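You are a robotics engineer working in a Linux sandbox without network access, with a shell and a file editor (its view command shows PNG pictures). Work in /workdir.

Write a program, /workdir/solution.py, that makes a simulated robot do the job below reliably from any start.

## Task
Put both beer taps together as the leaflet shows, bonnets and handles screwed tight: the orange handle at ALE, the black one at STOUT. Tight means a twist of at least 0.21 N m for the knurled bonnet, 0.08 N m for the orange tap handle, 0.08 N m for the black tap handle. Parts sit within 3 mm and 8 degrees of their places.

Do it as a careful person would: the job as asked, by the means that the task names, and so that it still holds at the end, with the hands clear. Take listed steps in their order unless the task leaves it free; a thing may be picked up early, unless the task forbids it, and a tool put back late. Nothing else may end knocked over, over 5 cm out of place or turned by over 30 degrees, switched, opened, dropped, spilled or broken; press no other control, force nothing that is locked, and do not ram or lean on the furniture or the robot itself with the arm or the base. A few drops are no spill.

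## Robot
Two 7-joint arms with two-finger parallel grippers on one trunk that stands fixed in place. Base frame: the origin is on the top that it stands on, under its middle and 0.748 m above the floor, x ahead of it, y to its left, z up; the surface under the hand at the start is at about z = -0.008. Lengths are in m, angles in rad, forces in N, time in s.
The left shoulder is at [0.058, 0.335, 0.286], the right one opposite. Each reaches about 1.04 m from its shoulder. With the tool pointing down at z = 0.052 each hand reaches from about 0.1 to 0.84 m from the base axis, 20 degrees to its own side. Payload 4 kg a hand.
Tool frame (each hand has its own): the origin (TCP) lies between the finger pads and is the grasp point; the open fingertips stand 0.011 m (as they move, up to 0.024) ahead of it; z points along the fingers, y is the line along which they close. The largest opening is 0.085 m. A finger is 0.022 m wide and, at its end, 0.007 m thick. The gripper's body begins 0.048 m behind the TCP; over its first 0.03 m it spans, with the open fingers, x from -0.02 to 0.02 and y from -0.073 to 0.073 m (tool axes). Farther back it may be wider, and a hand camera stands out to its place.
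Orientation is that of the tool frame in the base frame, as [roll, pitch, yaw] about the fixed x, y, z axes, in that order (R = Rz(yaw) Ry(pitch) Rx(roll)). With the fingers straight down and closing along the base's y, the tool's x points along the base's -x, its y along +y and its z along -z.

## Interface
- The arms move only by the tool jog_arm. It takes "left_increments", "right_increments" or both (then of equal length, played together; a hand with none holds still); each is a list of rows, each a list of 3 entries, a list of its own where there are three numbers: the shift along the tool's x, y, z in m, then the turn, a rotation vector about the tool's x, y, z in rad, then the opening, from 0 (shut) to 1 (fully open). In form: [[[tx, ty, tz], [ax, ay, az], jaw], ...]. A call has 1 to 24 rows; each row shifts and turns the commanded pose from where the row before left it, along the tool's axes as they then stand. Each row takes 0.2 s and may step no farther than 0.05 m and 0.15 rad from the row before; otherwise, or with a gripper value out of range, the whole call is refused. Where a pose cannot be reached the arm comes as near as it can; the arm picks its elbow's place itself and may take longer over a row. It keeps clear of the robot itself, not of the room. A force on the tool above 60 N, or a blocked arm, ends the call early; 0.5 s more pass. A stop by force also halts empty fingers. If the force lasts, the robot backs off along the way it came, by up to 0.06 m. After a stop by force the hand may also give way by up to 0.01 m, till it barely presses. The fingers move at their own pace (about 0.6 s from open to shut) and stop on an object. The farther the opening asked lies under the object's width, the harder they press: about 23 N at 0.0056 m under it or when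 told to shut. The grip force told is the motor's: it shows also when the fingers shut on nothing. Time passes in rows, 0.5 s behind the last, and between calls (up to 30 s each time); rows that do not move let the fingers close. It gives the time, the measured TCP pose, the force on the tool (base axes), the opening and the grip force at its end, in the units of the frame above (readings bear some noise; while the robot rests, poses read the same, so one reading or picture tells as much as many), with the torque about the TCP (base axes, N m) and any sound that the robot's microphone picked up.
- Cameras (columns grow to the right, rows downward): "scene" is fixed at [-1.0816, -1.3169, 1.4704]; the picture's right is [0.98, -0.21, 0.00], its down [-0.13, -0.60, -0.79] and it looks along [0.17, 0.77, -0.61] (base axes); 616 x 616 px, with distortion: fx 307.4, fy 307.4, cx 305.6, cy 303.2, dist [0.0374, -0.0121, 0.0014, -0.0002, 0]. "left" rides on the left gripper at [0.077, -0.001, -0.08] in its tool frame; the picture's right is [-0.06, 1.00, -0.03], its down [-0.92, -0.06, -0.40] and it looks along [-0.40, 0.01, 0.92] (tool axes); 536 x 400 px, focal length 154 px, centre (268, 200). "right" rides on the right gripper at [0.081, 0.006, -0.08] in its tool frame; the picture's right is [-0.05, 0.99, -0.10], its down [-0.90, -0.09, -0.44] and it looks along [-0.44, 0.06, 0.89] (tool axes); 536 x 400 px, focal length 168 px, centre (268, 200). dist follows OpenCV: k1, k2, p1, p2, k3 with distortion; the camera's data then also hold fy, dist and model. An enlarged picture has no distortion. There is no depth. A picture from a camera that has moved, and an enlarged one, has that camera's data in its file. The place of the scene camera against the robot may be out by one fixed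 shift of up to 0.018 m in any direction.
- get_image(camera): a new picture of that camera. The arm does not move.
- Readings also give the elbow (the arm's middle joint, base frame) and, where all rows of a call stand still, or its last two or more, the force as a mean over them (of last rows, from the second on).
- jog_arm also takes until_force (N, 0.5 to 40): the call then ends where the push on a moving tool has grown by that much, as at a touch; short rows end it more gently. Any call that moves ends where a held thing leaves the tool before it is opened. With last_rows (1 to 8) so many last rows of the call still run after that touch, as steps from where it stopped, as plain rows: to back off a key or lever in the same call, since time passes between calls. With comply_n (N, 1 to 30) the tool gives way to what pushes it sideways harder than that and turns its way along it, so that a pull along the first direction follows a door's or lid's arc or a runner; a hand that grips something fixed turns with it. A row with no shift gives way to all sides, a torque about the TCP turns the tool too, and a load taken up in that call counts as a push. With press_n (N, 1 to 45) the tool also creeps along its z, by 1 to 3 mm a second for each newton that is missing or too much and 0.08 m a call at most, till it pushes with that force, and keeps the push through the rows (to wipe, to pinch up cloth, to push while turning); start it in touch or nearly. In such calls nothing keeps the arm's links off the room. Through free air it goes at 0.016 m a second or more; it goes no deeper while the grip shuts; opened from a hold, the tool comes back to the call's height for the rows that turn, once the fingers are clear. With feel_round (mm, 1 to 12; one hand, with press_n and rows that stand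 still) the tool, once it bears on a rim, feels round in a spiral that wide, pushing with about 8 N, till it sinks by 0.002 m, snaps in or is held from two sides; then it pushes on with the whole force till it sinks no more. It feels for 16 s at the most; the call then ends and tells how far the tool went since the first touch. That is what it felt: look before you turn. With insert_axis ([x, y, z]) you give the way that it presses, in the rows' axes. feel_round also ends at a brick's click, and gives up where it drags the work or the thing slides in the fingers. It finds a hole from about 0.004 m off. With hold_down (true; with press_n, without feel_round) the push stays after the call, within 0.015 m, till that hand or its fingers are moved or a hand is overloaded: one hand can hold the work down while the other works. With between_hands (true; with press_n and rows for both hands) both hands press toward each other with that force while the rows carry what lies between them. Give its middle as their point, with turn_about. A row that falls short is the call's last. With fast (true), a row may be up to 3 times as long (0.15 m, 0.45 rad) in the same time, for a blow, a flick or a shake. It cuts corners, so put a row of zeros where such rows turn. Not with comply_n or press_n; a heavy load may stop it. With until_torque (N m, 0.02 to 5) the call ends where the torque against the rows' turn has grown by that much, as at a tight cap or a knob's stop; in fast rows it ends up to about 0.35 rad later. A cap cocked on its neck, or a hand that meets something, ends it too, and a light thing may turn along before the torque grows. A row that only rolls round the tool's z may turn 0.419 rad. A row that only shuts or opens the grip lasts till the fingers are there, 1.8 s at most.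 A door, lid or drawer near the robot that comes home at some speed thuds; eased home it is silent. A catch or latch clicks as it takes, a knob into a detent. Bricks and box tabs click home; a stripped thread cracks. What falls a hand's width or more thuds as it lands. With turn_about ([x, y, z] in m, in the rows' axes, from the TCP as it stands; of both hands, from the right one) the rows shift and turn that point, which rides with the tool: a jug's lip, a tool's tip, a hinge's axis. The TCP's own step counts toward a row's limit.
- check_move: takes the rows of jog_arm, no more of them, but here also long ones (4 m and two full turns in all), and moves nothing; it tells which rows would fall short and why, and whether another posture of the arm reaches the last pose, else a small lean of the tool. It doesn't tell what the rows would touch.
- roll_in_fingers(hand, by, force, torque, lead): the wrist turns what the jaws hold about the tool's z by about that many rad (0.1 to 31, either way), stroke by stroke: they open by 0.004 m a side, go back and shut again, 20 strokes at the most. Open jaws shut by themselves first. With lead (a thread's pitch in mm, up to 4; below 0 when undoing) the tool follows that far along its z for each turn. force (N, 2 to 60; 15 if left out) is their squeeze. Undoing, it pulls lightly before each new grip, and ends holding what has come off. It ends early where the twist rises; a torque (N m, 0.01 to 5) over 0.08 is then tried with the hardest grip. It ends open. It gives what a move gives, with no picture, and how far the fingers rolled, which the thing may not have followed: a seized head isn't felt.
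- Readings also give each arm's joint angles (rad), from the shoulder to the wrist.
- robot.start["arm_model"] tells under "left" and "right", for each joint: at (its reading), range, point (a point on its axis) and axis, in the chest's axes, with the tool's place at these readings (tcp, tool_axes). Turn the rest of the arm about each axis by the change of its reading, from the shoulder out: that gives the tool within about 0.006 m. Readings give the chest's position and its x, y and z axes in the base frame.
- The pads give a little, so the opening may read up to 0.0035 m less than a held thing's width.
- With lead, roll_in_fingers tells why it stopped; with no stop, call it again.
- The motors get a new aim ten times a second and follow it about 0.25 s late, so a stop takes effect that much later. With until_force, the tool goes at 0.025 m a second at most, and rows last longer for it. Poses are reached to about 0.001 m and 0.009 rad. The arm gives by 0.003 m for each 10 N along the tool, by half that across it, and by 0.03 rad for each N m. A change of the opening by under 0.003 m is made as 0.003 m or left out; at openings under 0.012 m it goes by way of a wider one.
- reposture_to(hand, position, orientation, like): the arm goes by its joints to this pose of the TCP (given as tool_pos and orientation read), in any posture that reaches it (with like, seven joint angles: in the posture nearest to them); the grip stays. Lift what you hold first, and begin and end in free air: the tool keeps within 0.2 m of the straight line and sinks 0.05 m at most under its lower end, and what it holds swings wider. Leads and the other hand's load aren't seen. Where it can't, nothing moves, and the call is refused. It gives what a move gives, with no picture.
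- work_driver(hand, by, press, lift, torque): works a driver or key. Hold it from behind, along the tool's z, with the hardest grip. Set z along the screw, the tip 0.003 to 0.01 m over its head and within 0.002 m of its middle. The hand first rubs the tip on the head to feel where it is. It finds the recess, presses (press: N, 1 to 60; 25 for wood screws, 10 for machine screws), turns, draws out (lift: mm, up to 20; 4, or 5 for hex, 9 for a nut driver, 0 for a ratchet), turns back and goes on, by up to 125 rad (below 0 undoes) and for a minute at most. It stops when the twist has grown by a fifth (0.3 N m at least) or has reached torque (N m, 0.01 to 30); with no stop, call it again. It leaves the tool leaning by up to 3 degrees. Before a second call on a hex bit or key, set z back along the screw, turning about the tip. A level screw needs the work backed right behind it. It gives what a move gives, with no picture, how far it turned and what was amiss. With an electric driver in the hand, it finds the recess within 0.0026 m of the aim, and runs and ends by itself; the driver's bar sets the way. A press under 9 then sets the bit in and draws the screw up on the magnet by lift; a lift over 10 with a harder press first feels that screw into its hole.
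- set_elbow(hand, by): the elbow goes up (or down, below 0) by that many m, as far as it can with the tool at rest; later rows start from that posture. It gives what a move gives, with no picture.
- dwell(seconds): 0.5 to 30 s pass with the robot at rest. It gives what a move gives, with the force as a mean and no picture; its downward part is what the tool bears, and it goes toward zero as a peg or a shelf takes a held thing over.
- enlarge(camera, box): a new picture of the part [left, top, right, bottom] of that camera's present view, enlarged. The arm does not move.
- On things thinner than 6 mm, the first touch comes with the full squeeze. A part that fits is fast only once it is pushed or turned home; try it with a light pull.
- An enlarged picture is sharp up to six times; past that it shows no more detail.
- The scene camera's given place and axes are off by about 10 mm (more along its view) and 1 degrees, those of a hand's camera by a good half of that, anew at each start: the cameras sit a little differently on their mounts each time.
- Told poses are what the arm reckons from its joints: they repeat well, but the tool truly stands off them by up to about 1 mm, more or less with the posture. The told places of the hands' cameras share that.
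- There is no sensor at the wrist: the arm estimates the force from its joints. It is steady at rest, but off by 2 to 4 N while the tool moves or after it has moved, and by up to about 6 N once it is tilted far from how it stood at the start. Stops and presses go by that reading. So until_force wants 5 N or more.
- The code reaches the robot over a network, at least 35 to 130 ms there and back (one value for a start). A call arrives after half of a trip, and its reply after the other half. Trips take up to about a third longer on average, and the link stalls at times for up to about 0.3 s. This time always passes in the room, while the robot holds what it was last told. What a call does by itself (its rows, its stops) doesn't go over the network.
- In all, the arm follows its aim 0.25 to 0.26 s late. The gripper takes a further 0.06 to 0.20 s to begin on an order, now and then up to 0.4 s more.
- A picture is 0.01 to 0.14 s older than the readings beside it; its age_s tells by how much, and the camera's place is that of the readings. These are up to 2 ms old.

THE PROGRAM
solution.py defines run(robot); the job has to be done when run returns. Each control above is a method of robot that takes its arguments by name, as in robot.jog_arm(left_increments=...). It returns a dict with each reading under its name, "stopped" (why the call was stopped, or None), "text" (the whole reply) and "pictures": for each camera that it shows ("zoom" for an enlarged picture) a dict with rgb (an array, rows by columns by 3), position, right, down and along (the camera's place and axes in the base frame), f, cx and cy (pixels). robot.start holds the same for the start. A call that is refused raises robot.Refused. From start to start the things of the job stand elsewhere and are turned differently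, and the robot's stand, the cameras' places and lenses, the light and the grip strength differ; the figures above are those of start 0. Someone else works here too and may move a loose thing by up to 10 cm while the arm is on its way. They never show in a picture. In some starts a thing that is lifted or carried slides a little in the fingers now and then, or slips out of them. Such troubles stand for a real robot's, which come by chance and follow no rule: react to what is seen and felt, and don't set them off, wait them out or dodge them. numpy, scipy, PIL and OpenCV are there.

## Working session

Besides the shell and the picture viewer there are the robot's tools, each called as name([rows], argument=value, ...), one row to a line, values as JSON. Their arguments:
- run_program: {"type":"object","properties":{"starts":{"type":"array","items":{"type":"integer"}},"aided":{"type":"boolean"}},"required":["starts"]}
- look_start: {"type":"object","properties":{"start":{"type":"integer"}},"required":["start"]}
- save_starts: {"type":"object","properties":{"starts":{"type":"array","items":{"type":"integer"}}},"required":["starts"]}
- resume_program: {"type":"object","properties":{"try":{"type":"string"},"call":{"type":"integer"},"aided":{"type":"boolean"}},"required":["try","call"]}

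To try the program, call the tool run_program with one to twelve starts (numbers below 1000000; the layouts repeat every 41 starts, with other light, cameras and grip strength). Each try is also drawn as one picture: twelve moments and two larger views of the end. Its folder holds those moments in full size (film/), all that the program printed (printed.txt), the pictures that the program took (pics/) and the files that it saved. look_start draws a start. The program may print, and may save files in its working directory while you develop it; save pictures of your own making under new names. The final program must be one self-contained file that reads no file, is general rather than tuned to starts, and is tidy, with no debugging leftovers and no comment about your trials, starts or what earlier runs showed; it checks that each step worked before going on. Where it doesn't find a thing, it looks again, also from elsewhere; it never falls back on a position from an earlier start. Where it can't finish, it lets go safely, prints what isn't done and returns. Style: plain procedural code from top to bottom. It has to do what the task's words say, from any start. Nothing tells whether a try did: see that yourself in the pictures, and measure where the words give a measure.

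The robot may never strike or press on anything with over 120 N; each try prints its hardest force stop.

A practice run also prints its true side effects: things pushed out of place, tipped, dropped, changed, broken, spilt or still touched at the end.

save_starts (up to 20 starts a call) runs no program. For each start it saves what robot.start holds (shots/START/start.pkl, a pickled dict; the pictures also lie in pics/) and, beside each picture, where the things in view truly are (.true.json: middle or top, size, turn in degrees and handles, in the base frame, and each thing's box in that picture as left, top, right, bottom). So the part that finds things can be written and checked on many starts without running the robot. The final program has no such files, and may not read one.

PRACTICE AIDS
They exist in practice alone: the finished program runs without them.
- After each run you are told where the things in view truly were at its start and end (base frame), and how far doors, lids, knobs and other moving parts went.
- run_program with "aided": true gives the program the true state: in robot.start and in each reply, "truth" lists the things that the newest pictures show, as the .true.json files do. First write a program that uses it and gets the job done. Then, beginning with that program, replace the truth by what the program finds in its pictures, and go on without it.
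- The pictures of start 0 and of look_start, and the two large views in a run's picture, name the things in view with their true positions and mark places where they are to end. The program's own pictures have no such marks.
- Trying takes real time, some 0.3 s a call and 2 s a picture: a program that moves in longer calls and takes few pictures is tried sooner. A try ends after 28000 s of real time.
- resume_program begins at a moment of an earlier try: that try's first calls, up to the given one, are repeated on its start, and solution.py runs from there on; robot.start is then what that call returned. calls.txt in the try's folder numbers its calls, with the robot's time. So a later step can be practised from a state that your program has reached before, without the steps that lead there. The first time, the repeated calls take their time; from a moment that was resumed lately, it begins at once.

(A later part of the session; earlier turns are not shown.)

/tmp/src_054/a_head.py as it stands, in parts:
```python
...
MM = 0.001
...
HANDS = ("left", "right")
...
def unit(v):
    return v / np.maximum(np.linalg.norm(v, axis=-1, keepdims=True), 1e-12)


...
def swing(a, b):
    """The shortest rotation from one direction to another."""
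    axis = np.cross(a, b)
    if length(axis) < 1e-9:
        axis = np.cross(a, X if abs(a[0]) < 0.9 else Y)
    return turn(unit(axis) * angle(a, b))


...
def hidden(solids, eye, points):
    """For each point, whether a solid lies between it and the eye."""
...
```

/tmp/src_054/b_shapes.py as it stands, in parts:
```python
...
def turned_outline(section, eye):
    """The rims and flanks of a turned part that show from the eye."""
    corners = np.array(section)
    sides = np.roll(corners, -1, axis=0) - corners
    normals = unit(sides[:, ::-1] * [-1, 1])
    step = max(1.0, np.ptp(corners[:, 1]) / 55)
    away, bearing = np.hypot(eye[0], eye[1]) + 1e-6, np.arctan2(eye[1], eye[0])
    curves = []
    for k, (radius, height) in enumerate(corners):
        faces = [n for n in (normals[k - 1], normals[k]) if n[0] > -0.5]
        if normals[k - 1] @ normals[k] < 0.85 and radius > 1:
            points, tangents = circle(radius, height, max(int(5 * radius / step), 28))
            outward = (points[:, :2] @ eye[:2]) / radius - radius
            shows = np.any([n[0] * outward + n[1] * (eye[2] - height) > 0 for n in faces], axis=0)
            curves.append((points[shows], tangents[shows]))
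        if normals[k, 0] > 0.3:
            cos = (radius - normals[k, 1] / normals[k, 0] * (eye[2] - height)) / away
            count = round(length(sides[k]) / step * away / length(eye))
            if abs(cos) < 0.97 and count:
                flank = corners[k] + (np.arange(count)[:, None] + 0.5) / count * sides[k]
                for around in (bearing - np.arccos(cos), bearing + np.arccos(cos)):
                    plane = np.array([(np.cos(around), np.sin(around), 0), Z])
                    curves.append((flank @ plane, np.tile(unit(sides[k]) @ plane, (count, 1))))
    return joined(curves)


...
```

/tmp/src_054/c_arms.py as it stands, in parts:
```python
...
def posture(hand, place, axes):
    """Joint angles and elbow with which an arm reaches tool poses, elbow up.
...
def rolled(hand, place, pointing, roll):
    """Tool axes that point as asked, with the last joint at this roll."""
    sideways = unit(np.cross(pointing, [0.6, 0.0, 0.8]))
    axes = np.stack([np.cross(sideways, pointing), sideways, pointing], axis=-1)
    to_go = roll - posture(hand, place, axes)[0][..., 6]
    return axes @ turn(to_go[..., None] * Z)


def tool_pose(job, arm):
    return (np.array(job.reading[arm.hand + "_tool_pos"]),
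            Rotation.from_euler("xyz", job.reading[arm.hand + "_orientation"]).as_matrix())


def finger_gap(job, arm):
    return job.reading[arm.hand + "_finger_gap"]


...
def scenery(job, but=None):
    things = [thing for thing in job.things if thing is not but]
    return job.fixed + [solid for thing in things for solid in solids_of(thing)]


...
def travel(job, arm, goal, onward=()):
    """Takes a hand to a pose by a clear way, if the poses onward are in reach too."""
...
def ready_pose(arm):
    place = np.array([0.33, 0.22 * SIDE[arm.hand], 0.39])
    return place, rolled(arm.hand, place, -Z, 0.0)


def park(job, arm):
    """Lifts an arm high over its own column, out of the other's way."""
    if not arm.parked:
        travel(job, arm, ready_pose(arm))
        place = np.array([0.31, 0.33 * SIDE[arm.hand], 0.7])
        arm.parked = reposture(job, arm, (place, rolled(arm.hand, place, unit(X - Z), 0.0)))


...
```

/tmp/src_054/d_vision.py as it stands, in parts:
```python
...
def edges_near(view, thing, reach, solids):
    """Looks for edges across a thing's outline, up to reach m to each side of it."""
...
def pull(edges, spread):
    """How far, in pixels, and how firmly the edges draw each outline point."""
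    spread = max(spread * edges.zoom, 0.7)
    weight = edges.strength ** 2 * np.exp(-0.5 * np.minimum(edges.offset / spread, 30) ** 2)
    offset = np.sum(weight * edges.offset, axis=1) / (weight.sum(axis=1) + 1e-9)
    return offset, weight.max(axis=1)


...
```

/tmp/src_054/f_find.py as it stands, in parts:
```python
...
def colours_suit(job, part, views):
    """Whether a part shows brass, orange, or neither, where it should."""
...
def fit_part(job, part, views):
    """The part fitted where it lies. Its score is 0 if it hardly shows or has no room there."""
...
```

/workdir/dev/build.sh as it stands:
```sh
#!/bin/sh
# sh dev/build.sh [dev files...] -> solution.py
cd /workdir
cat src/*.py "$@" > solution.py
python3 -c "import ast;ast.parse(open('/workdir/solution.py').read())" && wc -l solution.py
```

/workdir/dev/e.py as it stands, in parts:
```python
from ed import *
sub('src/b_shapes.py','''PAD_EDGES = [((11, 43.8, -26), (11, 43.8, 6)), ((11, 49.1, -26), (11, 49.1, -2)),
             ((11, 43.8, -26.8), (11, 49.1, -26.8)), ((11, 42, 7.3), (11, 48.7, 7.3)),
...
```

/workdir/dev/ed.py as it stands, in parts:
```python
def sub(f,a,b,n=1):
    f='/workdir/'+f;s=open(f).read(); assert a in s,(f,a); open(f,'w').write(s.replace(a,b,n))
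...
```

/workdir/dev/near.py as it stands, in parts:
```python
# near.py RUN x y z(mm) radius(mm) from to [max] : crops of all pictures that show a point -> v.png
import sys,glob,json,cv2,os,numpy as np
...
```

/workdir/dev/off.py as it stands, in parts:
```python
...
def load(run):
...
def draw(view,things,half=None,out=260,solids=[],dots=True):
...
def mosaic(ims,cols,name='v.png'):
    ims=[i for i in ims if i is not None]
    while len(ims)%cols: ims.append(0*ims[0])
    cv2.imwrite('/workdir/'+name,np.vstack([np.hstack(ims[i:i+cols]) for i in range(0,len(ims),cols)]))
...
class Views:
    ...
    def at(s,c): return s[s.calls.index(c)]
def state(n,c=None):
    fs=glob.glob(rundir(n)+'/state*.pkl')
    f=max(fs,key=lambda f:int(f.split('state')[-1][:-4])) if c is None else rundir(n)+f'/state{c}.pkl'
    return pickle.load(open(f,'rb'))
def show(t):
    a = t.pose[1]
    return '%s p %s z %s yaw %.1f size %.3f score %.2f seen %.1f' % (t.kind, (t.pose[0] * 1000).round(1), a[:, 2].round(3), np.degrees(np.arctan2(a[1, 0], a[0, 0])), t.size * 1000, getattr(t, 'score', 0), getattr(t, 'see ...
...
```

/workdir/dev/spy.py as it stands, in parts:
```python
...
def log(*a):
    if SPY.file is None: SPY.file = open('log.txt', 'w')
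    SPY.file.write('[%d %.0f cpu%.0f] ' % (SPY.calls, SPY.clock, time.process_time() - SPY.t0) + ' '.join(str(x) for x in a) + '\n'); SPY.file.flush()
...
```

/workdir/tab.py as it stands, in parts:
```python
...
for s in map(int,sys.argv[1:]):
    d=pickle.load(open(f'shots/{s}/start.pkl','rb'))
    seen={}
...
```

```bash
cd /workdir; awk -F'[][ ]' '/^\[/{c=$2} c>=492 && c<=680' runs/056_start410/log.txt | grep -vE "^      (board|lever|washer|bonnet|orange|black)|plan_pick|set_elbow" | sed -E "s/'(like|orientation)': \[[^]]*\]//g; s/ F \[.*(el[0-9]+)/ \1/; s/hardest press.*far: 2//; s/ yaw.*size [0-9.]+//" | cut -c1-250; grep -l "leant\|blocked" runs/*/log.txt
```

```text
[492 830 cpu88] > see_on_tap  right ALE collar -> <collar p [262.8   0.7  94. ] z [0.005 0.005 1.   ] score 0.83 seen 1.7> rise -0.3 off [ 0.5 -0.2]
[492 830 cpu88] CHECKPOINT 492 INSTALL STOUT collar
[494 833 cpu88]   . jog_arm {'right_increments': 10} p [0.3715, -0.0199, 0.3411] el0 | 
[500 837 cpu88]   . jog_arm {'right_increments': 16} p [0.1864, -0.2992, 0.3415] el7 | 
[507 842 cpu88]   . jog_arm {'right_increments': 11} p [0.4303, -0.3152, 0.3405] el2 | 
[513 847 cpu88]   . jog_arm {'right_increments': 22} p [0.33, -0.2198, 0.3901] el1 | 
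[514 849 cpu88]   . reposture_to {'hand': 'right', 'position': [0.31, -0.33, 0.7], , } p [0.3099, -0.3304, 0.7007] el1 | 
[515 851 cpu88]   . reposture_to {'hand': 'left', 'position': [0.33, 0.22, 0.39], , } p [0.3298, 0.2197, 0.3891] el0 | 
[517 854 cpu88]   . jog_arm {'left_increments': 10} p [0.1892, 0.0729, 0.3253] el0 | 
[523 858 cpu88]   . jog_arm {'left_increments': 14} p [0.3865, 0.354, 0.3246] el0 | 
[529 861 cpu89]   . jog_arm {'left_increments': 10} p [0.1667, 0.3693, 0.3248] el10 | 
[533 861 cpu116] > find_parts  [6] -> None 
      collar p [262.8   0.7  94. ] z [0.005 0.005 1.   ] score 0.83 seen 1.7
      collar p [-73.4 541.7  25.9] z [0.075 0.921 0.382] score 0.63 seen 0.9
[536 895 cpu117]   . jog_arm {'left_increments': 22} p [-0.0788, 0.5352, 0.1375] el14 | 
[540 902 cpu117]   . jog_arm {'left_increments': 22} p [-0.0661, 0.5413, 0.1372] el2 | 
[543 905 cpu118]   . jog_arm {'left_increments': 7} p [-0.0249, 0.4797, 0.2231] el9 | 
[550 910 cpu118]   . jog_arm {'left_increments': 11} p [0.0073, 0.6969, 0.2221] el6 | 
[557 915 cpu118]   . jog_arm {'left_increments': 10} p [-0.1576, 0.6119, 0.223] el3 | 
[561 915 cpu131] > find_parts  [3] -> None 
      collar p [262.8   0.7  94. ] z [0.005 0.005 1.   ] score 0.83 seen 1.7
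      collar p [-204.2  502.7    8.1] z [-0.069 -0.956 -0.284] score 0.44 seen 2.0
[561 915 cpu131] > inspect  left <collar p [-73.4 541.7  25.9] z [0.075 0.921 0.382] score 0.63 seen 0.9> -> False 
[563 931 cpu132]   . jog_arm {'left_increments': 8} p [-0.0858, 0.5314, 0.12] el3 | 
[566 933 cpu132]   . jog_arm {'left_increments': 8} p [-0.1762, 0.6231, 0.1196] el7 | 
[570 937 cpu133]   . jog_arm {'left_increments': 7} p [-0.2011, 0.6665, 0.2225] el6 | 
[577 942 cpu133]   . jog_arm {'left_increments': 11} p [-0.0212, 0.4852, 0.2223] el10 | 
[584 949 cpu133]   . jog_arm {'left_increments': 24} p [-0.0593, 0.5161, 0.1916] el3 | 
[585 950 cpu133]   . jog_arm {'left_increments': 1} p [-0.0593, 0.5161, 0.1917] el3 | 
[589 950 cpu144] > find_parts  [3] -> None 
      collar p [262.8   0.7  94. ] z [0.005 0.005 1.   ] score 0.83 seen 1.7
      collar p [-55.  666.4  21.3] z [-0.079 -0.975 -0.208] score 0.58 seen 1.0
[589 950 cpu144] > inspect  left <collar p [-204.2  502.7    8.1] z [-0.069 -0.956 -0.284] score 0.44 seen 2.0> -> False 
[591 965 cpu146]   . jog_arm {'left_increments': 7} p [-0.0313, 0.5556, 0.1331] el3 | 
[594 968 cpu146]   . jog_arm {'left_increments': 8} p [-0.1466, 0.6244, 0.1325] el5 | 
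[598 973 cpu148]   . jog_arm {'left_increments': 7} p [-0.161, 0.649, 0.2222] el3 | 
[604 976 cpu148]   . jog_arm {'left_increments': 10} p [0.0377, 0.5183, 0.222] el10 | 
[611 980 cpu148]   . jog_arm {'left_increments': 10} p [0.0042, 0.7224, 0.218] el9 | the left wrist leant on something, up to 44 N hardest press of base, trunk or arm so far: 38 N stops so far: 1 stopped in row 9 (left hand): the arm was blocked (han
[611 980 cpu148] > STOP travel travel stopped in row 9 (left hand): the arm was blocked (hand on something outside); the commanded pose is now the measured one
[611 980 cpu148] > NO TRAVEL <genexpr> left [0.0042 0.7224 0.218 ] [0.002  0.7363 0.2163] [ 0.126  -0.3685 -0.9211]
[614 985 cpu148]   . jog_arm {'left_increments': 16} p [-0.0604, 0.4925, 0.2227] el7 | 
[618 985 cpu156] > find_parts  [3] -> None 
      collar p [262.8   0.7  94. ] z [0.005 0.005 1.   ] score 0.83 seen 1.7
[618 985 cpu156] > inspect  left <collar p [-55.  666.4  21.3] z [-0.079 -0.975 -0.208] score 0.58 seen 1.0> -> False 
[621 1000 cpu156]   . jog_arm {'left_increments': 24} p [0.1089, -0.0116, 0.3269] el0 | 
[622 1001 cpu156]   . jog_arm {'left_increments': 3} p [0.1089, -0.0119, 0.3259] el0 | 
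[628 1006 cpu156]   . jog_arm {'left_increments': 13} p [0.2789, 0.1937, 0.3262] el3 | 
[634 1010 cpu156]   . jog_arm {'left_increments': 19} p [0.1856, 0.2437, 0.3252] el7 | 
[641 1016 cpu156]   . jog_arm {'left_increments': 19} p [0.329, 0.2212, 0.3906] el3 | 
[642 1016 cpu156]   REFUSED reposture_to {'hand': 'left', 'position': [0.31, 0.33, 0.7], , } it found no way there; nothing moved
[643 1016 cpu156]   check left hand would fall short: row 5, 6, 7, 8, 9, 10 (row 5: joint 1, 3 at its end (1 is at the shoulder); short by 0.011 m and 0.017 rad; another posture of the arm reaches the last pose)
[644 1016 cpu156]   check left hand would fall short: row 5, 6, 7, 8, 9, 10 (row 5: joint 1, 3 at its end (1 is at the shoulder); short by 0.01 m and 0.017 rad; another posture of the arm reaches the last pose)
[645 1016 cpu156]   check left hand would fall short: row 7, 8, 9, 10, 11 (row 7: joint 1, 3 at its end (1 is at the shoulder); short by 0.03 m and 0.07 rad; another posture of the arm reaches the last pose)
[645 1016 cpu156] > NO TRAVEL reposture left [0.33 0.22 0.39] [0.31 0.33 0.7 ] [ 0.7071  0.     -0.7071]
[646 1018 cpu156]   . reposture_to {'hand': 'right', 'position': [0.33, -0.22, 0.39], , } p [0.3298, -0.2197, 0.39] el0 | 
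[648 1020 cpu156]   . jog_arm {'right_increments': 7} p [0.2811, -0.1594, 0.3408] el0 | 
[654 1026 cpu157]   . jog_arm {'right_increments': 24} p [0.1809, -0.3366, 0.3328] el2 | 
[655 1027 cpu157]   . jog_arm {'right_increments': 1} p [0.1809, -0.3365, 0.3328] el2 | 
[661 1030 cpu157]   . jog_arm {'right_increments': 8} p [0.3051, -0.3124, 0.341] el1 | 
[665 1030 cpu176] > find_parts  [6] -> None 
      collar p [262.8   0.7  94. ] z [0.005 0.005 1.   ] score 0.83 seen 1.7
      collar p [432.7  27.4  -0. ] z [-0.993  0.118 -0.02 ] score 0.56 seen 6.0
[667 1057 cpu179]   . jog_arm {'right_increments': 19} p [0.3303, -0.2204, 0.3897] el0 | 
[668 1059 cpu179]   . reposture_to {'hand': 'right', 'position': [0.31, -0.33, 0.7], , } p [0.3094, -0.3296, 0.7002] el0 | 
[670 1062 cpu179]   . jog_arm {'left_increments': 12} p [0.4127, 0.1578, 0.1112] el3 | 
[673 1064 cpu179]   . jog_arm {'left_increments': 8} p [0.3964, 0.0223, 0.1121] el5 | 
[674 1064 cpu180] > inspect  left <collar p [433.   27.1   0.3] z [-0.994  0.113  0.009] score 0.56 seen 6.0> -> True 
[676 1071 cpu184]   . jog_arm {'left_increments': 5} p [0.3964, 0.0224, 0.1121] el5 | 
[679 1073 cpu184]   . jog_arm {'left_increments': 8} p [0.4129, 0.1577, 0.1117] el3 | 
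[680 1073 cpu184] > inspect  left <collar p [433.   27.3   0.3] z [-0.994  0.113  0.008] score 0.56 seen 6.0> -> True 
runs/027_start39/log.txt
runs/056_start410/log.txt
```

```bash
cd /workdir && cat dev/mpics.py; python3 dev/mpics.py 4 0.55 056_start410:530,531,532,533,537,564,592,605,606,607,608,551; python3 - <<'E'
import sys; sys.path.insert(0,'/workdir/dev')
from off import *
j=state('056_start410',762);print(j.keep_out[1],j.stand.pose)
E
awk -F'[][ ]' '/^\[/{c=$2} c>=417 && c<=492' runs/056_start410/log.txt | grep -vE "^      (board|lever|washer|bonnet|orange|black)|plan_pick|set_elbow|  \. " | cut -c1-200; grep "left the tool" runs/056_start410/log.txt | cut -c1-120
```

```text
# mpics.py cols scale run:call,call,a-b ...
from off import *
cols,sc=int(sys.argv[1]),float(sys.argv[2]);ims=[]
for arg in sys.argv[3:]:
    r,cs=arg.split(':');V=Views(r)
    for a in cs.split(','):
        lo,hi=(a.split('-')*2)[:2]
        for c in [c for c in V.calls if int(lo)<=c<=int(hi)]:
            im=cv2.imread(V.files[V.calls.index(c)])[::-1,::-1]
            im=cv2.resize((255*(im/255.)**0.7).astype(np.uint8),(int(536*sc),int(400*sc)),interpolation=cv2.INTER_AREA)
            cv2.putText(im,r.split('start')[-1]+':'+str(c),(3,12),0,0.45,(0,255,255),1);ims.append(im)
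mosaic(ims,cols)
(array([ 0.8135, -0.0813,  0.7   ]), array([[ 0.995 ,  0.0995, -0.    ],
       [-0.0995,  0.995 ,  0.    ],
       [ 0.    ,  0.    ,  1.    ]]), array([0.15, 1.5 , 0.8 ]), False) (array([ 0.1913, -0.0517, -0.0029]), array([[ 0.9973,  0.073 ,  0.    ],
       [-0.073 ,  0.9973,  0.    ],
       [ 0.    ,  0.    ,  1.    ]]))
[417 735 cpu62] > see_on_tap  right STOUT bonnet -> <bonnet p [ 253.6 -114.8   81.7] z [-0.001  0.004  1.   ] yaw -4.2 size 0.995 score 0.63 seen 1.8> rise -0.6 off [-0.3 -0.6]
[417 735 cpu62] CHECKPOINT 417 INSTALL ALE collar
[424 745 cpu65] > inspect  right <collar p [344.1 -57.3  -2.9] z [0. 0. 1.] yaw -0.0 size 0.995 score 0.79 seen 4.3> -> True 
[427 748 cpu66]    fit grasp collar moved [-0.1  0.1 -0. ] turn [-0.1 -0.3  0. ] score 0.78 seen 1.00
[432 755 cpu66] > grasp  -> True 
[434 758 cpu66] > fit_load  -> <collar p [343.8 -57.7  51.8] z [-0.001 -0.001  1.   ] yaw 0.0 size 0.994 score 0.68 seen 0.7> moved [-0.3  0.1  0.3] turn 0
[434 758 cpu66] > pick  -> True 
[436 760 cpu66] > STOP travel travel stopped in row 7 (right hand): the held thing left the tool; the commanded pose is now the measured one
[436 760 cpu66] > NO TRAVEL line_up right [0.2983 0.0237 0.1667] [0.2686 0.0039 0.1768] [ 0.002   0.0019 -1.    ]
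[436 760 cpu66] > line_up  right ALE [0. 0. 0.] -> False ('<collar p [-6.8  0.1 21.6] z [ 0.003 -0.001 -1.   ] yaw 0.1 size 0.995 score 0.78 seen 1.0>', 'rise 50.8')
[436 760 cpu66] > put_on  right ALE -> False 
[448 770 cpu68] > see_on_tap  right ALE collar -> None None
[466 779 cpu83] > find_parts  [3] -> None 
      collar p [293.4 327.5  -4.4] z [-0.001 -0.004  1.   ] yaw 0.0 size 0.995 score 0.81 seen 3.0
[472 801 cpu85] > inspect  right <collar p [293.8 327.6  -3.1] z [-0.  0.  1.] yaw 0.0 size 0.995 score 0.81 seen 3.0> -> True 
[475 805 cpu86]    fit grasp collar moved [-0.2 -0.2  0. ] turn [ 0.2 -0.4 -0. ] score 0.75 seen 1.00
[477 809 cpu86] > grasp  -> True 
[479 811 cpu86] > fit_load  -> <collar p [293.8 327.2  52.1] z [0.005 0.005 1.   ] yaw 0.0 size 0.996 score 0.78 seen 0.7> moved [ 0.2  0.2 -0. ] turn 0
[479 811 cpu86] > pick  -> True 
[482 815 cpu87] > fit_load  -> <collar p [261.9   0.7 156.3] z [-0.008 -0.011  1.   ] yaw -14.2 size 0.998 score 0.65 seen 0.7> moved [-0.5 -0.1 -0.9] turn 1
[482 815 cpu87]    fit line_up lever moved [-0.1 -0.1 -0. ] score 0.56 seen 0.41 
[482 815 cpu87]    fit line_up bonnet moved [ 0.1 -0.1 -0. ] score 0.58 seen 0.55 
[483 818 cpu87] > line_up  right ALE [0. 0. 0.] -> True ('<collar p [-0.3  0.1 19.6] z [-0.005  0.004 -1.   ] yaw 74.9 size 0.995 score 0.75 seen 1.0>', 'rise 28.8')
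[484 822 cpu87] > lower  right ALE -> True 
[486 825 cpu87] > put_on  right ALE -> True 
[492 830 cpu88] > see_on_tap  right ALE collar -> <collar p [262.8   0.7  94. ] z [0.005 0.005 1.   ] yaw -4.2 size 0.995 score 0.83 seen 1.7> rise -0.3 off [ 0.5 -0.2]
[492 830 cpu88] CHECKPOINT 492 INSTALL STOUT collar
[310 497 cpu44]   . jog_arm {'left_increments': 23} p [0.2264, -0.1641, 0.1533] F [-1.2, -0.2, -0.7] M [0.03, -0.11, -0.
[310 497 cpu44] > STOP travel travel stopped in row 14 (left hand): the held thing left the tool; the commanded pose is 
[436 760 cpu66]   . jog_arm {'right_increments': 10} p [0.2983, 0.0237, 0.1667] F [2.5, 1.2, 1.1] M [-0.35, 0.33, -0.02]
[436 760 cpu66] > STOP travel travel stopped in row 7 (right hand): the held thing left the tool; the commanded pose is 
[993 1348 cpu226]   . jog_arm {'right_increments': 9} p [0.1622, 0.1658, 0.0777] F [-0.1, 0.9, -0.1] M [-0.53, 0.03, 0.1
[993 1348 cpu226] > STOP move pick stopped in row 9 (right hand): the held thing left the tool; the commanded pose is no
```

View /workdir/v.png

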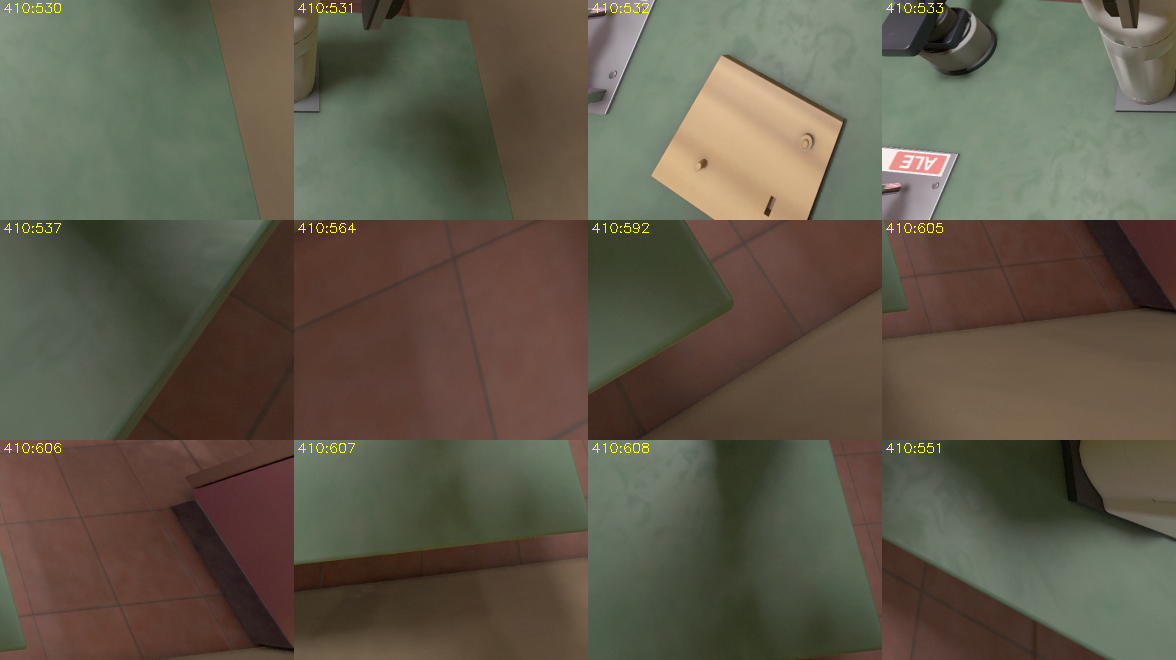

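View /workdir/runs/056_start410/film.png

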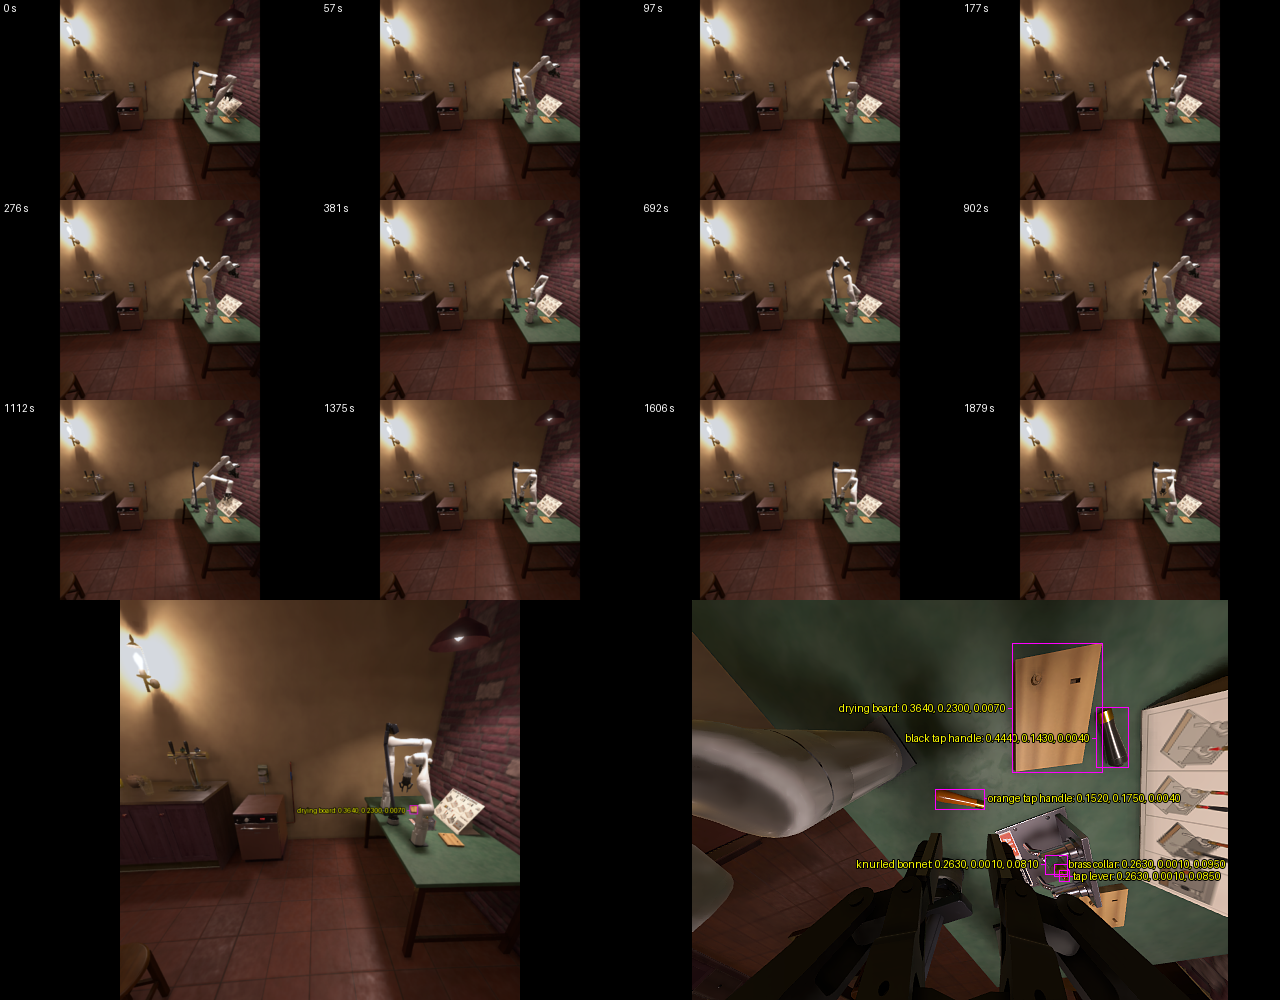

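```bash
cd /workdir; grep -h REFUSED runs/039_start12/log.txt runs/040_start21/log.txt | cut -c1-300; grep -h -m2 "leant\|blocked" runs/027_start39/log.txt | cut -c1-400; cat src/d_vision.py | sed -n 40,135p
cat > /tmp/q17.py <<'E'
import sys; sys.path.insert(0,'/workdir/dev')
from off import *
ims=[]
for s in range(41):
    d=[f'shots/{k}' for k in range(s,400,41) if os.path.exists(f'shots/{k}/start.pkl')]
    if not d: continue
    p=pickle.load(open(d[0]+'/start.pkl','rb'))['pictures']['scene']
    xs=np.arange(1.0,-0.4,-0.014);ys=np.arange(1.4,-1.4,-0.014)
    P=xs[:,None,None]*X+ys[None,:,None]*Y-0.008*Z-np.array(p['position'])
    q=P@np.column_stack([p['right'],p['down'],p['along']]);u=q[...,:2]/q[...,2:];r2=(u**2).sum(-1,keepdims=True);k=p.get('dist',[0,0])
    u=u*(1+k[0]*r2+k[1]*r2*r2)*p['f']+[p['cx'],p['cy']]
    im=cv2.remap(np.ascontiguousarray(p['rgb'][...,::-1]),u.astype(np.float32),None,cv2.INTER_LINEAR);im=(255*(im/255.)**0.55).astype(np.uint8)
    for y in (0.7,-0.7): im[::3,int((1.4-y)/.014)]=(0,255,255)
    im[int(1/.014),::3]=(255,255,0)
    cv2.putText(im,str(s),(3,12),0,.45,(0,255,255));ims.append(im)
mosaic(ims,6)
E
python3 /tmp/q17.py
```

```text
[449 695 cpu147]   REFUSED jog_arm {'left_increments': 3, 'press_n': 7, 'insert_axis': [0.0, 0.0, 1.0]} row 1 steps farther than a row can; nothing moved
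[775 1087 cpu366]   REFUSED reposture_to {'hand': 'right', 'position': [0.31, -0.33, 0.7], 'like': [0.0, -0.402, 0.0, 1.075, -0.0, 1.683, -0.0], 'orientation': [3.142, -0.785, 0.0]} it found no way there; nothing moved
[468 780 cpu92]   . jog_arm {'right_increments': 14} p [0.3562, -0.134, 0.2963] F [-1.6, 0.3, -0.3] M [-0.16, -0.38, 0.17] gap 0.0291 0.1 | the right upper arm leant on something, up to 39 N stops so far: 1 stopped in row 8 (right hand): the arm was blocked (upper arm on something outside); the commanded pose is now the measured one
[468 780 cpu92] > STOP travel travel stopped in row 8 (right hand): the arm was blocked (upper arm on something outside); the commanded pose is now the measured one
    eye = eye_of(view)[0]
    place, axes = thing.pose
    points, tangents = outline(thing.kind, axes.T @ (eye - place) / thing.size)
    points, tangents = place + points @ axes.T * thing.size, tangents @ axes.T
    pixels = project(view, points)
    seen = in_picture(view, pixels)
    if seen.sum() >= 8:
        seen[seen] = ~hidden(solids + view.blockers, eye, points[seen])
    if seen.sum() < 8:
        return None
    points, pixels = points[seen], pixels[seen]
    along = unit(project(view, points + 1e-5 * tangents[seen]) - pixels)
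    across = along[:, ::-1] * [1, -1]
    span = int(np.clip(reach * view.f / length(place - eye), 2, 60)) + 2
    steps = np.arange(-span, span + 0.25, 0.5)
    scan = pixels[:, None] + steps[:, None] * across[:, None]
    before, on, after = (sample(view.image, scan + k * along[:, None]) for k in (-1.5, 0, 1.5))
    profile = (before + on + after) / 3
    contrast = length(profile[:, 2:] - profile[:, :-2])
    slant = length(after - before)[:, 2:-2] / 3
    left, peak, right = contrast[:, :-2], contrast[:, 1:-1], contrast[:, 2:]
    strength = peak ** 2 / (peak ** 2 + 8 * slant ** 2 + (2 * view.grain) ** 2)
    strength *= (peak > left) & (peak >= right) & (peak > 0.35 * cv2.dilate(peak, np.ones((1, 13))))
    if thing.kind == "label":
        strength *= np.sum(profile[:, 3:-1] - profile[:, 1:-3], axis=2) < 0
    offset = steps[2:-2] + 0.25 * (right - left) / np.maximum(2 * peak - left - right, 1e-6)
    best = np.argsort(-strength, axis=1)[:, :5]
    return Record(view=view, points=points, pixels=pixels, across=across, share=seen.mean(),
                  offset=np.take_along_axis(offset, best, 1), seen=seen,
                  strength=np.take_along_axis(strength, best, 1),
                  zoom=view.f / length(place - eye))


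def pull(edges, spread):
    """How far, in pixels, and how firmly the edges draw each outline point."""
    spread = max(spread * edges.zoom, 0.7)
    weight = edges.strength ** 2 * np.exp(-0.5 * np.minimum(edges.offset / spread, 30) ** 2)
    offset = np.sum(weight * edges.offset, axis=1) / (weight.sum(axis=1) + 1e-9)
    return offset, weight.max(axis=1)


def pixel_slope(edges):
    """Pixels across the outline for each m that its points move."""
    eye, axes = eye_of(edges.view)
    local = (edges.points - eye) @ axes
    depth = local[:, 2:]
    lean = np.sum(edges.across * local[:, :2], axis=1, keepdims=True) / depth
    return np.hstack([edges.across, -lean]) * (edges.view.f / depth) @ axes.T


def fit(thing, views, reach, freedom, solids=(), axes=BASE[1]):
    """Moves a thing's outline onto the edges in the views and gives the fitted copy.

    freedom tells how far its place (3), turn (3) and size (1) may be out, in these axes;
    each picture may shift a little too. The copy's score tells what share of its outline
    lies on an edge, and seen in how many views.
    """
    thing = Record(**vars(thing))
    views = [Record(**vars(view)) for view in views if edges_near(view, thing, 0, list(solids))]
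    freedom = np.concatenate([freedom, np.repeat([0.0015 * view.f for view in views], 2)]) + 1e-9
    total = np.zeros(len(freedom))
    spreads = [reach * 0.6 ** k for k in range(1, 12) if reach * 0.6 ** k > 0.15 * MM]
    for spread in spreads[:1] + spreads + [0.15 * MM] * 2:
        found = {k: edges_near(view, thing, 2.5 * spread, list(solids)) for k, view in enumerate(views)}
        found = {k: edges for k, edges in found.items() if edges}
        normal, drive = np.diag(freedom ** -2), -total / freedom ** 2
        for k, edges in found.items():
            offset, weight = pull(edges, spread)
            slope, arm = pixel_slope(edges) @ axes, (edges.points - thing.pose[0]) @ axes
            rows = np.column_stack([slope, np.cross(arm, slope), np.sum(arm * slope, axis=1),
                                    np.kron(np.arange(len(views)) == k, edges.across)])
            weight = weight / max(spread * edges.zoom, 0.7) ** 2
            normal += rows.T @ (rows * weight[:, None])
            drive += rows.T @ (weight * offset)
        step = np.linalg.solve(normal, drive)
        total += step
        thing.pose = thing.pose[0] + axes @ step[:3], turn(axes @ step[3:6]) @ thing.pose[1]
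        thing.size *= 1 + step[6]
        for view, shift in zip(views, step[7:].reshape(-1, 2)):
            view.centre = view.centre + shift
    strain = length((total / freedom)[7:].reshape(-1, 2))
    thing.seen = sum(edges.share for edges in found.values())
    thing.score = sum(np.sqrt(pull(edges, 0.25 * MM)[1]).mean() * edges.share / (1 + (strain[k] / 9) ** 2)
                      for k, edges in found.items()) / (thing.seen + 0.1)
    return thing


def best_of(things):
    return max(things, key=lambda thing: thing.score)


def fit_about(thing, step, *how):
    """The best fit that starts where a thing is thought to be, or a step to any side of it."""
    return best_of(fit(placed(thing, shifted(thing.pose, thing.pose[1] @ [x, y, 0])), *how)
                   for x, y in product({0, step, -step}, repeat=2))
```

View /workdir/v.png

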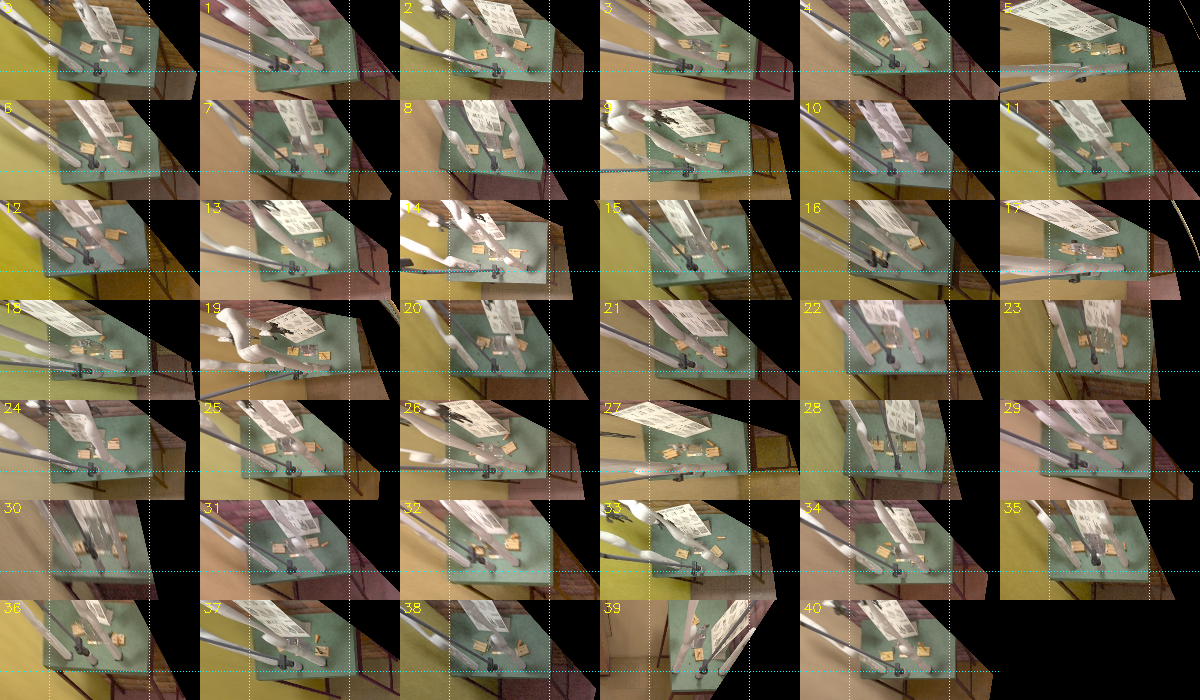

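```bash
cd /workdir; sed -n 1,38p src/d_vision.py; cat > /tmp/q18.py <<'E'
import sys; sys.path.insert(0,'/workdir/dev')
from off import *
V=Views('056_start410');job=state('056_start410',492);ims=[]
for p,z,lo,hi in [((-73.4,541.7,25.9),(0.075,0.921,0.382),495,533),((-204.2,502.7,8.1),(-0.069,-0.956,-0.284),544,561),((-55,666.4,21.3),(-0.079,-0.975,-0.208),571,589),((432.7,27.4,0),(-0.993,0.118,-0.02),495,533)]:
    t=Record(kind='collar',size=job.size,pose=(np.array(p)*MM,swing(Z,unit(np.array(z)))))
    views=[V.at(c) for c in V.calls if lo<=c<=hi];f=fit_part(job,t,views);print(show(f),colours_suit(job,f,views))
    for v in views:
        e=edges_near(v,f,0.001,scenery(job))
        if e: print('  ',v.call,e.share,round(v.grain,2),np.sqrt(pull(e,.25*MM)[1]).mean().round(2));ims.append(draw(v,[f],out=200,solids=scenery(job)))
mosaic(ims,6)
E
python3 /tmp/q18.py
```

```text
# ---------------------------------------------------------------- fitting outlines

def camera_pose(picture):
    return picture["position"], np.column_stack([picture[k] for k in ("right", "down", "along")])


def make_view(picture, lens, blockers):
    """A picture, the tool pose it was taken from, and the solids in its way."""
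    image = cv2.GaussianBlur(np.sqrt(picture["rgb"].astype(np.float32) + 8), (0, 0), 0.7)
    view = Record(rgb=picture["rgb"], f=picture["f"], lens=lens, blockers=blockers,
                  centre=np.array([picture["cx"], picture["cy"]]) - 0.5,
                  tool=compose(camera_pose(picture), invert(lens.told)), image=image)
    view.grain = float(np.median(length(cv2.Sobel(image, -1, 1, 0, scale=0.125)))) + 0.01
    return view


def eye_of(view):
    return compose(view.tool, view.lens.pose)


def project(view, points):
    eye, axes = eye_of(view)
    local = (points - eye) @ axes
    return local[..., :2] / np.maximum(local[..., 2:], MM) * view.f + view.centre


def in_picture(view, pixels, border=2):
    height, width = view.image.shape[:2]
    u, v = pixels[..., 0], pixels[..., 1]
    return (u > border) & (v > border) & (u < width - 1 - border) & (v < height - 1 - border)


def sample(image, pixels):
    pixels = np.clip(pixels, -1, 9999).astype(np.float32)
    return cv2.remap(image, pixels, None, cv2.INTER_LINEAR, borderMode=cv2.BORDER_REPLICATE)


def edges_near(view, thing, reach, solids):
collar p [-74.4 541.5  26.6] z [0.073 0.921 0.384] yaw -2.7 size 0.995 score 0.64 seen 0.9 True
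   531 0.8793103448275862 0.04 0.71
collar p [-204.2  502.7    8.4] z [-0.069 -0.956 -0.286] yaw -5.3 size 0.995 score 0.44 seen 2.0 True
   546 1.0 0.05 0.62
   560 1.0 0.05 0.29
collar p [-55.5 664.9  29.1] z [-0.075 -0.976 -0.207] yaw -5.3 size 0.995 score 0.69 seen 0.8 True
   574 0.8347826086956521 0.05 0.77
collar p [432.5  27.4  -0.8] z [-0.99   0.138 -0.001] yaw 82.7 size 0.995 score 0.52 seen 5.3 True
   495 0.6695652173913044 0.06 0.34
   496 1.0 0.06 0.48
   502 1.0 0.07 0.45
   511 0.3826086956521739 0.06 0.39
   518 1.0 0.04 0.49
   526 0.25 0.04 0.36
   527 1.0 0.04 0.53
```

View /workdir/v.png

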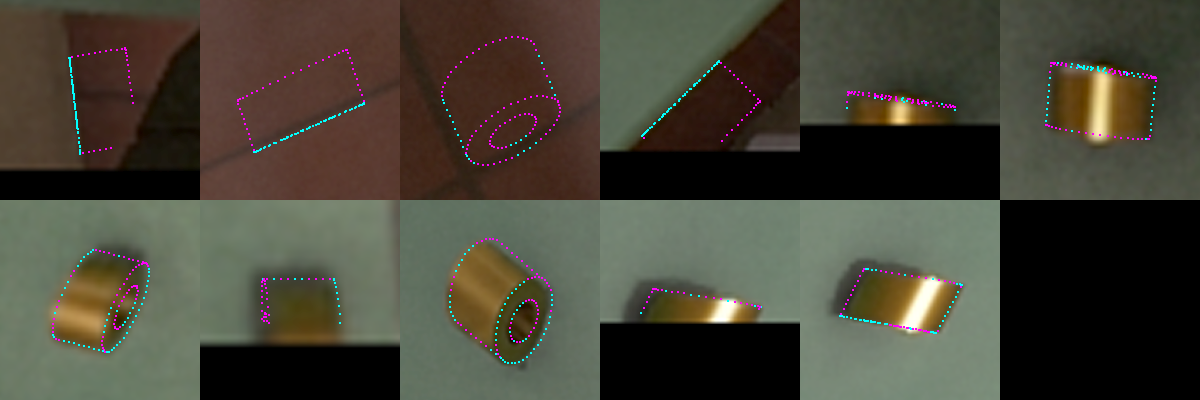

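```bash
cd /workdir && python3 - <<'E'
import sys; sys.path.insert(0,'dev')
from ed import *
sub('src/b_shapes.py','''    """The rims and flanks of a turned part that show from the eye."""''','''    """The rims and flanks of a turned part that show from the eye. An end seen edge-on counts as hidden."""''')
sub('src/b_shapes.py','''            shows = np.any([n[0] * outward + n[1] * (eye[2] - height) > 0 for n in faces], axis=0)
''','''            shows = np.any([n[0] * outward + n[1] * (eye[2] - height) > 0.2 * away * (abs(n[1]) > 0.9)
                            for n in faces], axis=0)
''')
E
python3 /tmp/q18.py | grep collar
cat > dev/e21.py <<'E'
def test(job):
    job.reading = job.robot.start
    for arm in job.arms.values():
        arm.aim = tool_pose(job, arm); arm.parked = arm.aim[0][2] > 0.65; arm.gap = finger_gap(job, arm)
    arm = job.arms['left']; log(job.reading['left_joint angles'])
    def rp(pose, like):
        try:
            job.reading = job.robot.reposture_to(hand='left', position=pose[0].tolist(), like=list(map(float, like)), orientation=Rotation.from_matrix(pose[1]).as_euler("xyz").tolist())
            arm.aim = tool_pose(job, arm); log('OK', job.reading['left_joint angles']); return True
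        except job.robot.Refused: return False
    pose = ready_pose(arm); want = posture('left', *pose)[0]
    if not rp(pose, want):
        now = np.array(job.reading['left_joint angles'])
        for t in (0.25, 0.5, 0.75, 1): rp(pose, now + t * (want - now))
    park(job, arm); log(arm.parked, job.reading['left_joint angles'])
E
python3 dev/state.py 056_start410 492 && sh dev/build.sh dev/spy.py dev/_state.py dev/e21.py
```

```text
collar p [-74.9 547.3  13.5] z [0.093 0.911 0.401] yaw -3.9 size 0.995 score 0.39 seen 1.0 True
collar p [-204.2  502.8    8.2] z [-0.073 -0.953 -0.294] yaw -5.6 size 0.995 score 0.33 seen 2.0 True
collar p [-54.8 666.5  21.4] z [-0.074 -0.974 -0.216] yaw -5.4 size 0.995 score 0.36 seen 1.1 True
collar p [432.6  27.4  -0.8] z [-0.991  0.131 -0.009] yaw 86.8 size 0.995 score 0.51 seen 5.3 True
2164 solution.py
```

resume_program(try="056_start410", call=641)

```text
start 410: the program ran to its end; ended at 1019 s after 11 calls; force stops 0; side effects: none; picture: runs/057_start410/film.png
truly, at the start (base frame, m): tap lever middle [0.409, 0.261, 0.029], turned 68.0 degrees; bearing washer middle [0.357, 0.292, 0.02], turned -117.0 degrees; brass collar middle [0.294, 0.327, -0.003], turned 1.0 degrees; tap lever middle [0.374, -0.293, 0.029], turned 78.0 degrees; bearing washer middle [0.317, -0.271, 0.02], turned -116.0 degrees; brass collar middle [0.344, -0.057, -0.003], turned -145.0 degrees; knurled bonnet middle [0.185, 0.22, 0.0], turned -23.0 degrees; orange tap handle middle [0.503, -0.368, 0.004], turned -4.0 degrees; knurled bonnet middle [0.151, -0.272, 0.0], turned -36.0 degrees; black tap handle middle [0.444, 0.143, 0.004], turned -170.0 degrees; tap leaflet middle [0.571, -0.06, 0.126], turned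 -97.0 degrees; drying board middle [0.364, 0.23, 0.007], turned -112.0 degrees; drying board middle [0.335, -0.331, 0.007], turned -102.0 degrees
truly, at the end (base frame, m): tap lever middle [0.254, -0.114, 0.085], turned 85.0 degrees; bearing washer middle [0.263, 0.0, 0.084], turned -170.0 degrees; brass collar middle [0.263, 0.001, 0.095], turned -14.0 degrees; tap lever middle [0.263, 0.001, 0.085], turned 85.0 degrees; bearing washer middle [0.254, -0.114, 0.084], turned -87.0 degrees; brass collar middle [0.433, 0.027, 0.001], turned -97.0 degrees; knurled bonnet middle [0.263, 0.001, 0.081], turned -169.0 degrees; orange tap handle middle [0.503, -0.368, 0.004], turned -4.0 degrees; black tap handle middle [0.444, 0.143, 0.004], turned -170.0 degrees; drying board middle [0.364, 0.23, 0.007], turned -112.0 degrees
```

```bash
cd /workdir && sed -E "s/'orientation': \[[^]]*\]//g; s/ F \[.*(el[0-9]+)/ \1/" runs/057_start410/log.txt | cut -c1-260; python3 - <<'E'
import sys; sys.path.insert(0,'/workdir/dev')
from off import *
for f in glob.glob('runs/0[3-5]*/state*.pkl'):
    j=pickle.load(open(f,'rb'))
    for h in HANDS:
        q=j.reading[h+'_joint angles']
        if abs(q[2])>1.5: print(f,h,q)
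E
```

```text
[492 0 cpu0] [-3.081, 0.068, 2.927, 1.655, -0.017, 1.555, 0.112]
[493 0 cpu0]   REFUSED reposture_to {'hand': 'left', 'position': [0.33, 0.22, 0.39], 'like': [0.387, -0.054, -0.0, 1.645, 0.0, 1.55, 0.0], } it found no way there; nothing moved
[494 1017 cpu0]   . reposture_to {'hand': 'left', 'position': [0.33, 0.22, 0.39], 'like': [-2.214, 0.038, 2.195, 1.653, -0.013, 1.554, 0.084], } p [0.33, 0.22, 0.3896] el3 | hardest press of base, trunk or arm so far: 53 N stops so far: 2
[494 1017 cpu0] OK [-3.079, 0.065, 2.925, 1.655, -0.017, 1.552, 0.108]
[495 1017 cpu0]   REFUSED reposture_to {'hand': 'left', 'position': [0.33, 0.22, 0.39], 'like': [-1.347, 0.007, 1.464, 1.65, -0.008, 1.553, 0.056], } it found no way there; nothing moved
[496 1017 cpu0]   REFUSED reposture_to {'hand': 'left', 'position': [0.33, 0.22, 0.39], 'like': [-0.48, -0.023, 0.732, 1.648, -0.004, 1.551, 0.028], } it found no way there; nothing moved
[497 1017 cpu0]   REFUSED reposture_to {'hand': 'left', 'position': [0.33, 0.22, 0.39], 'like': [0.387, -0.054, 0.0, 1.645, 0.0, 1.55, 0.0], } it found no way there; nothing moved
[499 1019 cpu0]   . jog_arm {'left_increments': 5} p [0.3299, 0.22, 0.3907] el3 | hardest press of base, trunk or arm so far: 53 N stops so far: 2
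[500 1019 cpu0]   REFUSED reposture_to {'hand': 'left', 'position': [0.31, 0.33, 0.7], 'like': [-0.0, -0.402, -0.0, 1.075, 0.0, 1.683, 0.0], } it found no way there; nothing moved
[501 1019 cpu1]   check left hand would fall short: row 6, 7, 8, 9, 10 (row 6: joint 1, 3 at its end (1 is at the shoulder); short by 0.039 m and 0.105 rad; another posture of the arm reaches the last pose)
[502 1019 cpu1]   check left hand would fall short: row 6, 7, 8, 9, 10 (row 6: joint 1, 3 at its end (1 is at the shoulder); short by 0.031 m and 0.07 rad; another posture of the arm reaches the last pose)
[503 1019 cpu1]   check left hand would fall short: row 7, 8, 9, 10, 11 (row 7: joint 1, 3 at its end (1 is at the shoulder); short by 0.02 m and 0.052 rad; another posture of the arm reaches the last pose)
[503 1019 cpu1] False [-3.075, 0.063, 2.92, 1.649, -0.009, 1.555, 0.098]
[503 1019 cpu1] CHECKPOINT 503 end
runs/057_start410/state503.pkl left [-3.075, 0.063, 2.92, 1.649, -0.009, 1.555, 0.098]
runs/056_start410/state762.pkl left [-2.499, -0.606, 2.681, 1.473, 0.281, 1.129, 0.246]
runs/056_start410/state1708.pkl left [-3.032, 0.068, 2.964, 1.66, -0.01, 1.545, 0.099]
runs/040_start21/state797.pkl right [3.004, 0.403, -3.061, 1.073, -0.129, 1.696, 0.154]
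runs/043_start68/state885.pkl left [-1.625, -0.298, -2.396, 1.801, -0.227, 1.133, -0.689]
```

```bash
cd /workdir && python3 - <<'E'
s=open('dev/e21.py').read()
s=s[:s.index("    pose = ready_pose(arm)")]+'''    for place in ((0.3, 0.1, 0.39), (0.3, 0.0, 0.39), (0.38, -0.05, 0.39), (0.25, -0.1, 0.39)):
        place = np.array(place); pose = place, rolled('left', place, -Z, 0.0)
        log('travel', travel(job, arm, pose), job.reading['left_joint angles'])
        if rp(pose, posture('left', *pose)[0]) and abs(job.reading['left_joint angles'][2]) < 1: break
        if rp(ready_pose(arm), posture('left', *ready_pose(arm))[0]) and abs(job.reading['left_joint angles'][2]) < 1: break
    park(job, arm); log(arm.parked, job.reading['left_joint angles'])
'''
open('dev/e21.py','w').write(s)
E
sh dev/build.sh dev/spy.py dev/_state.py dev/e21.py
```

```text
2165 solution.py
```

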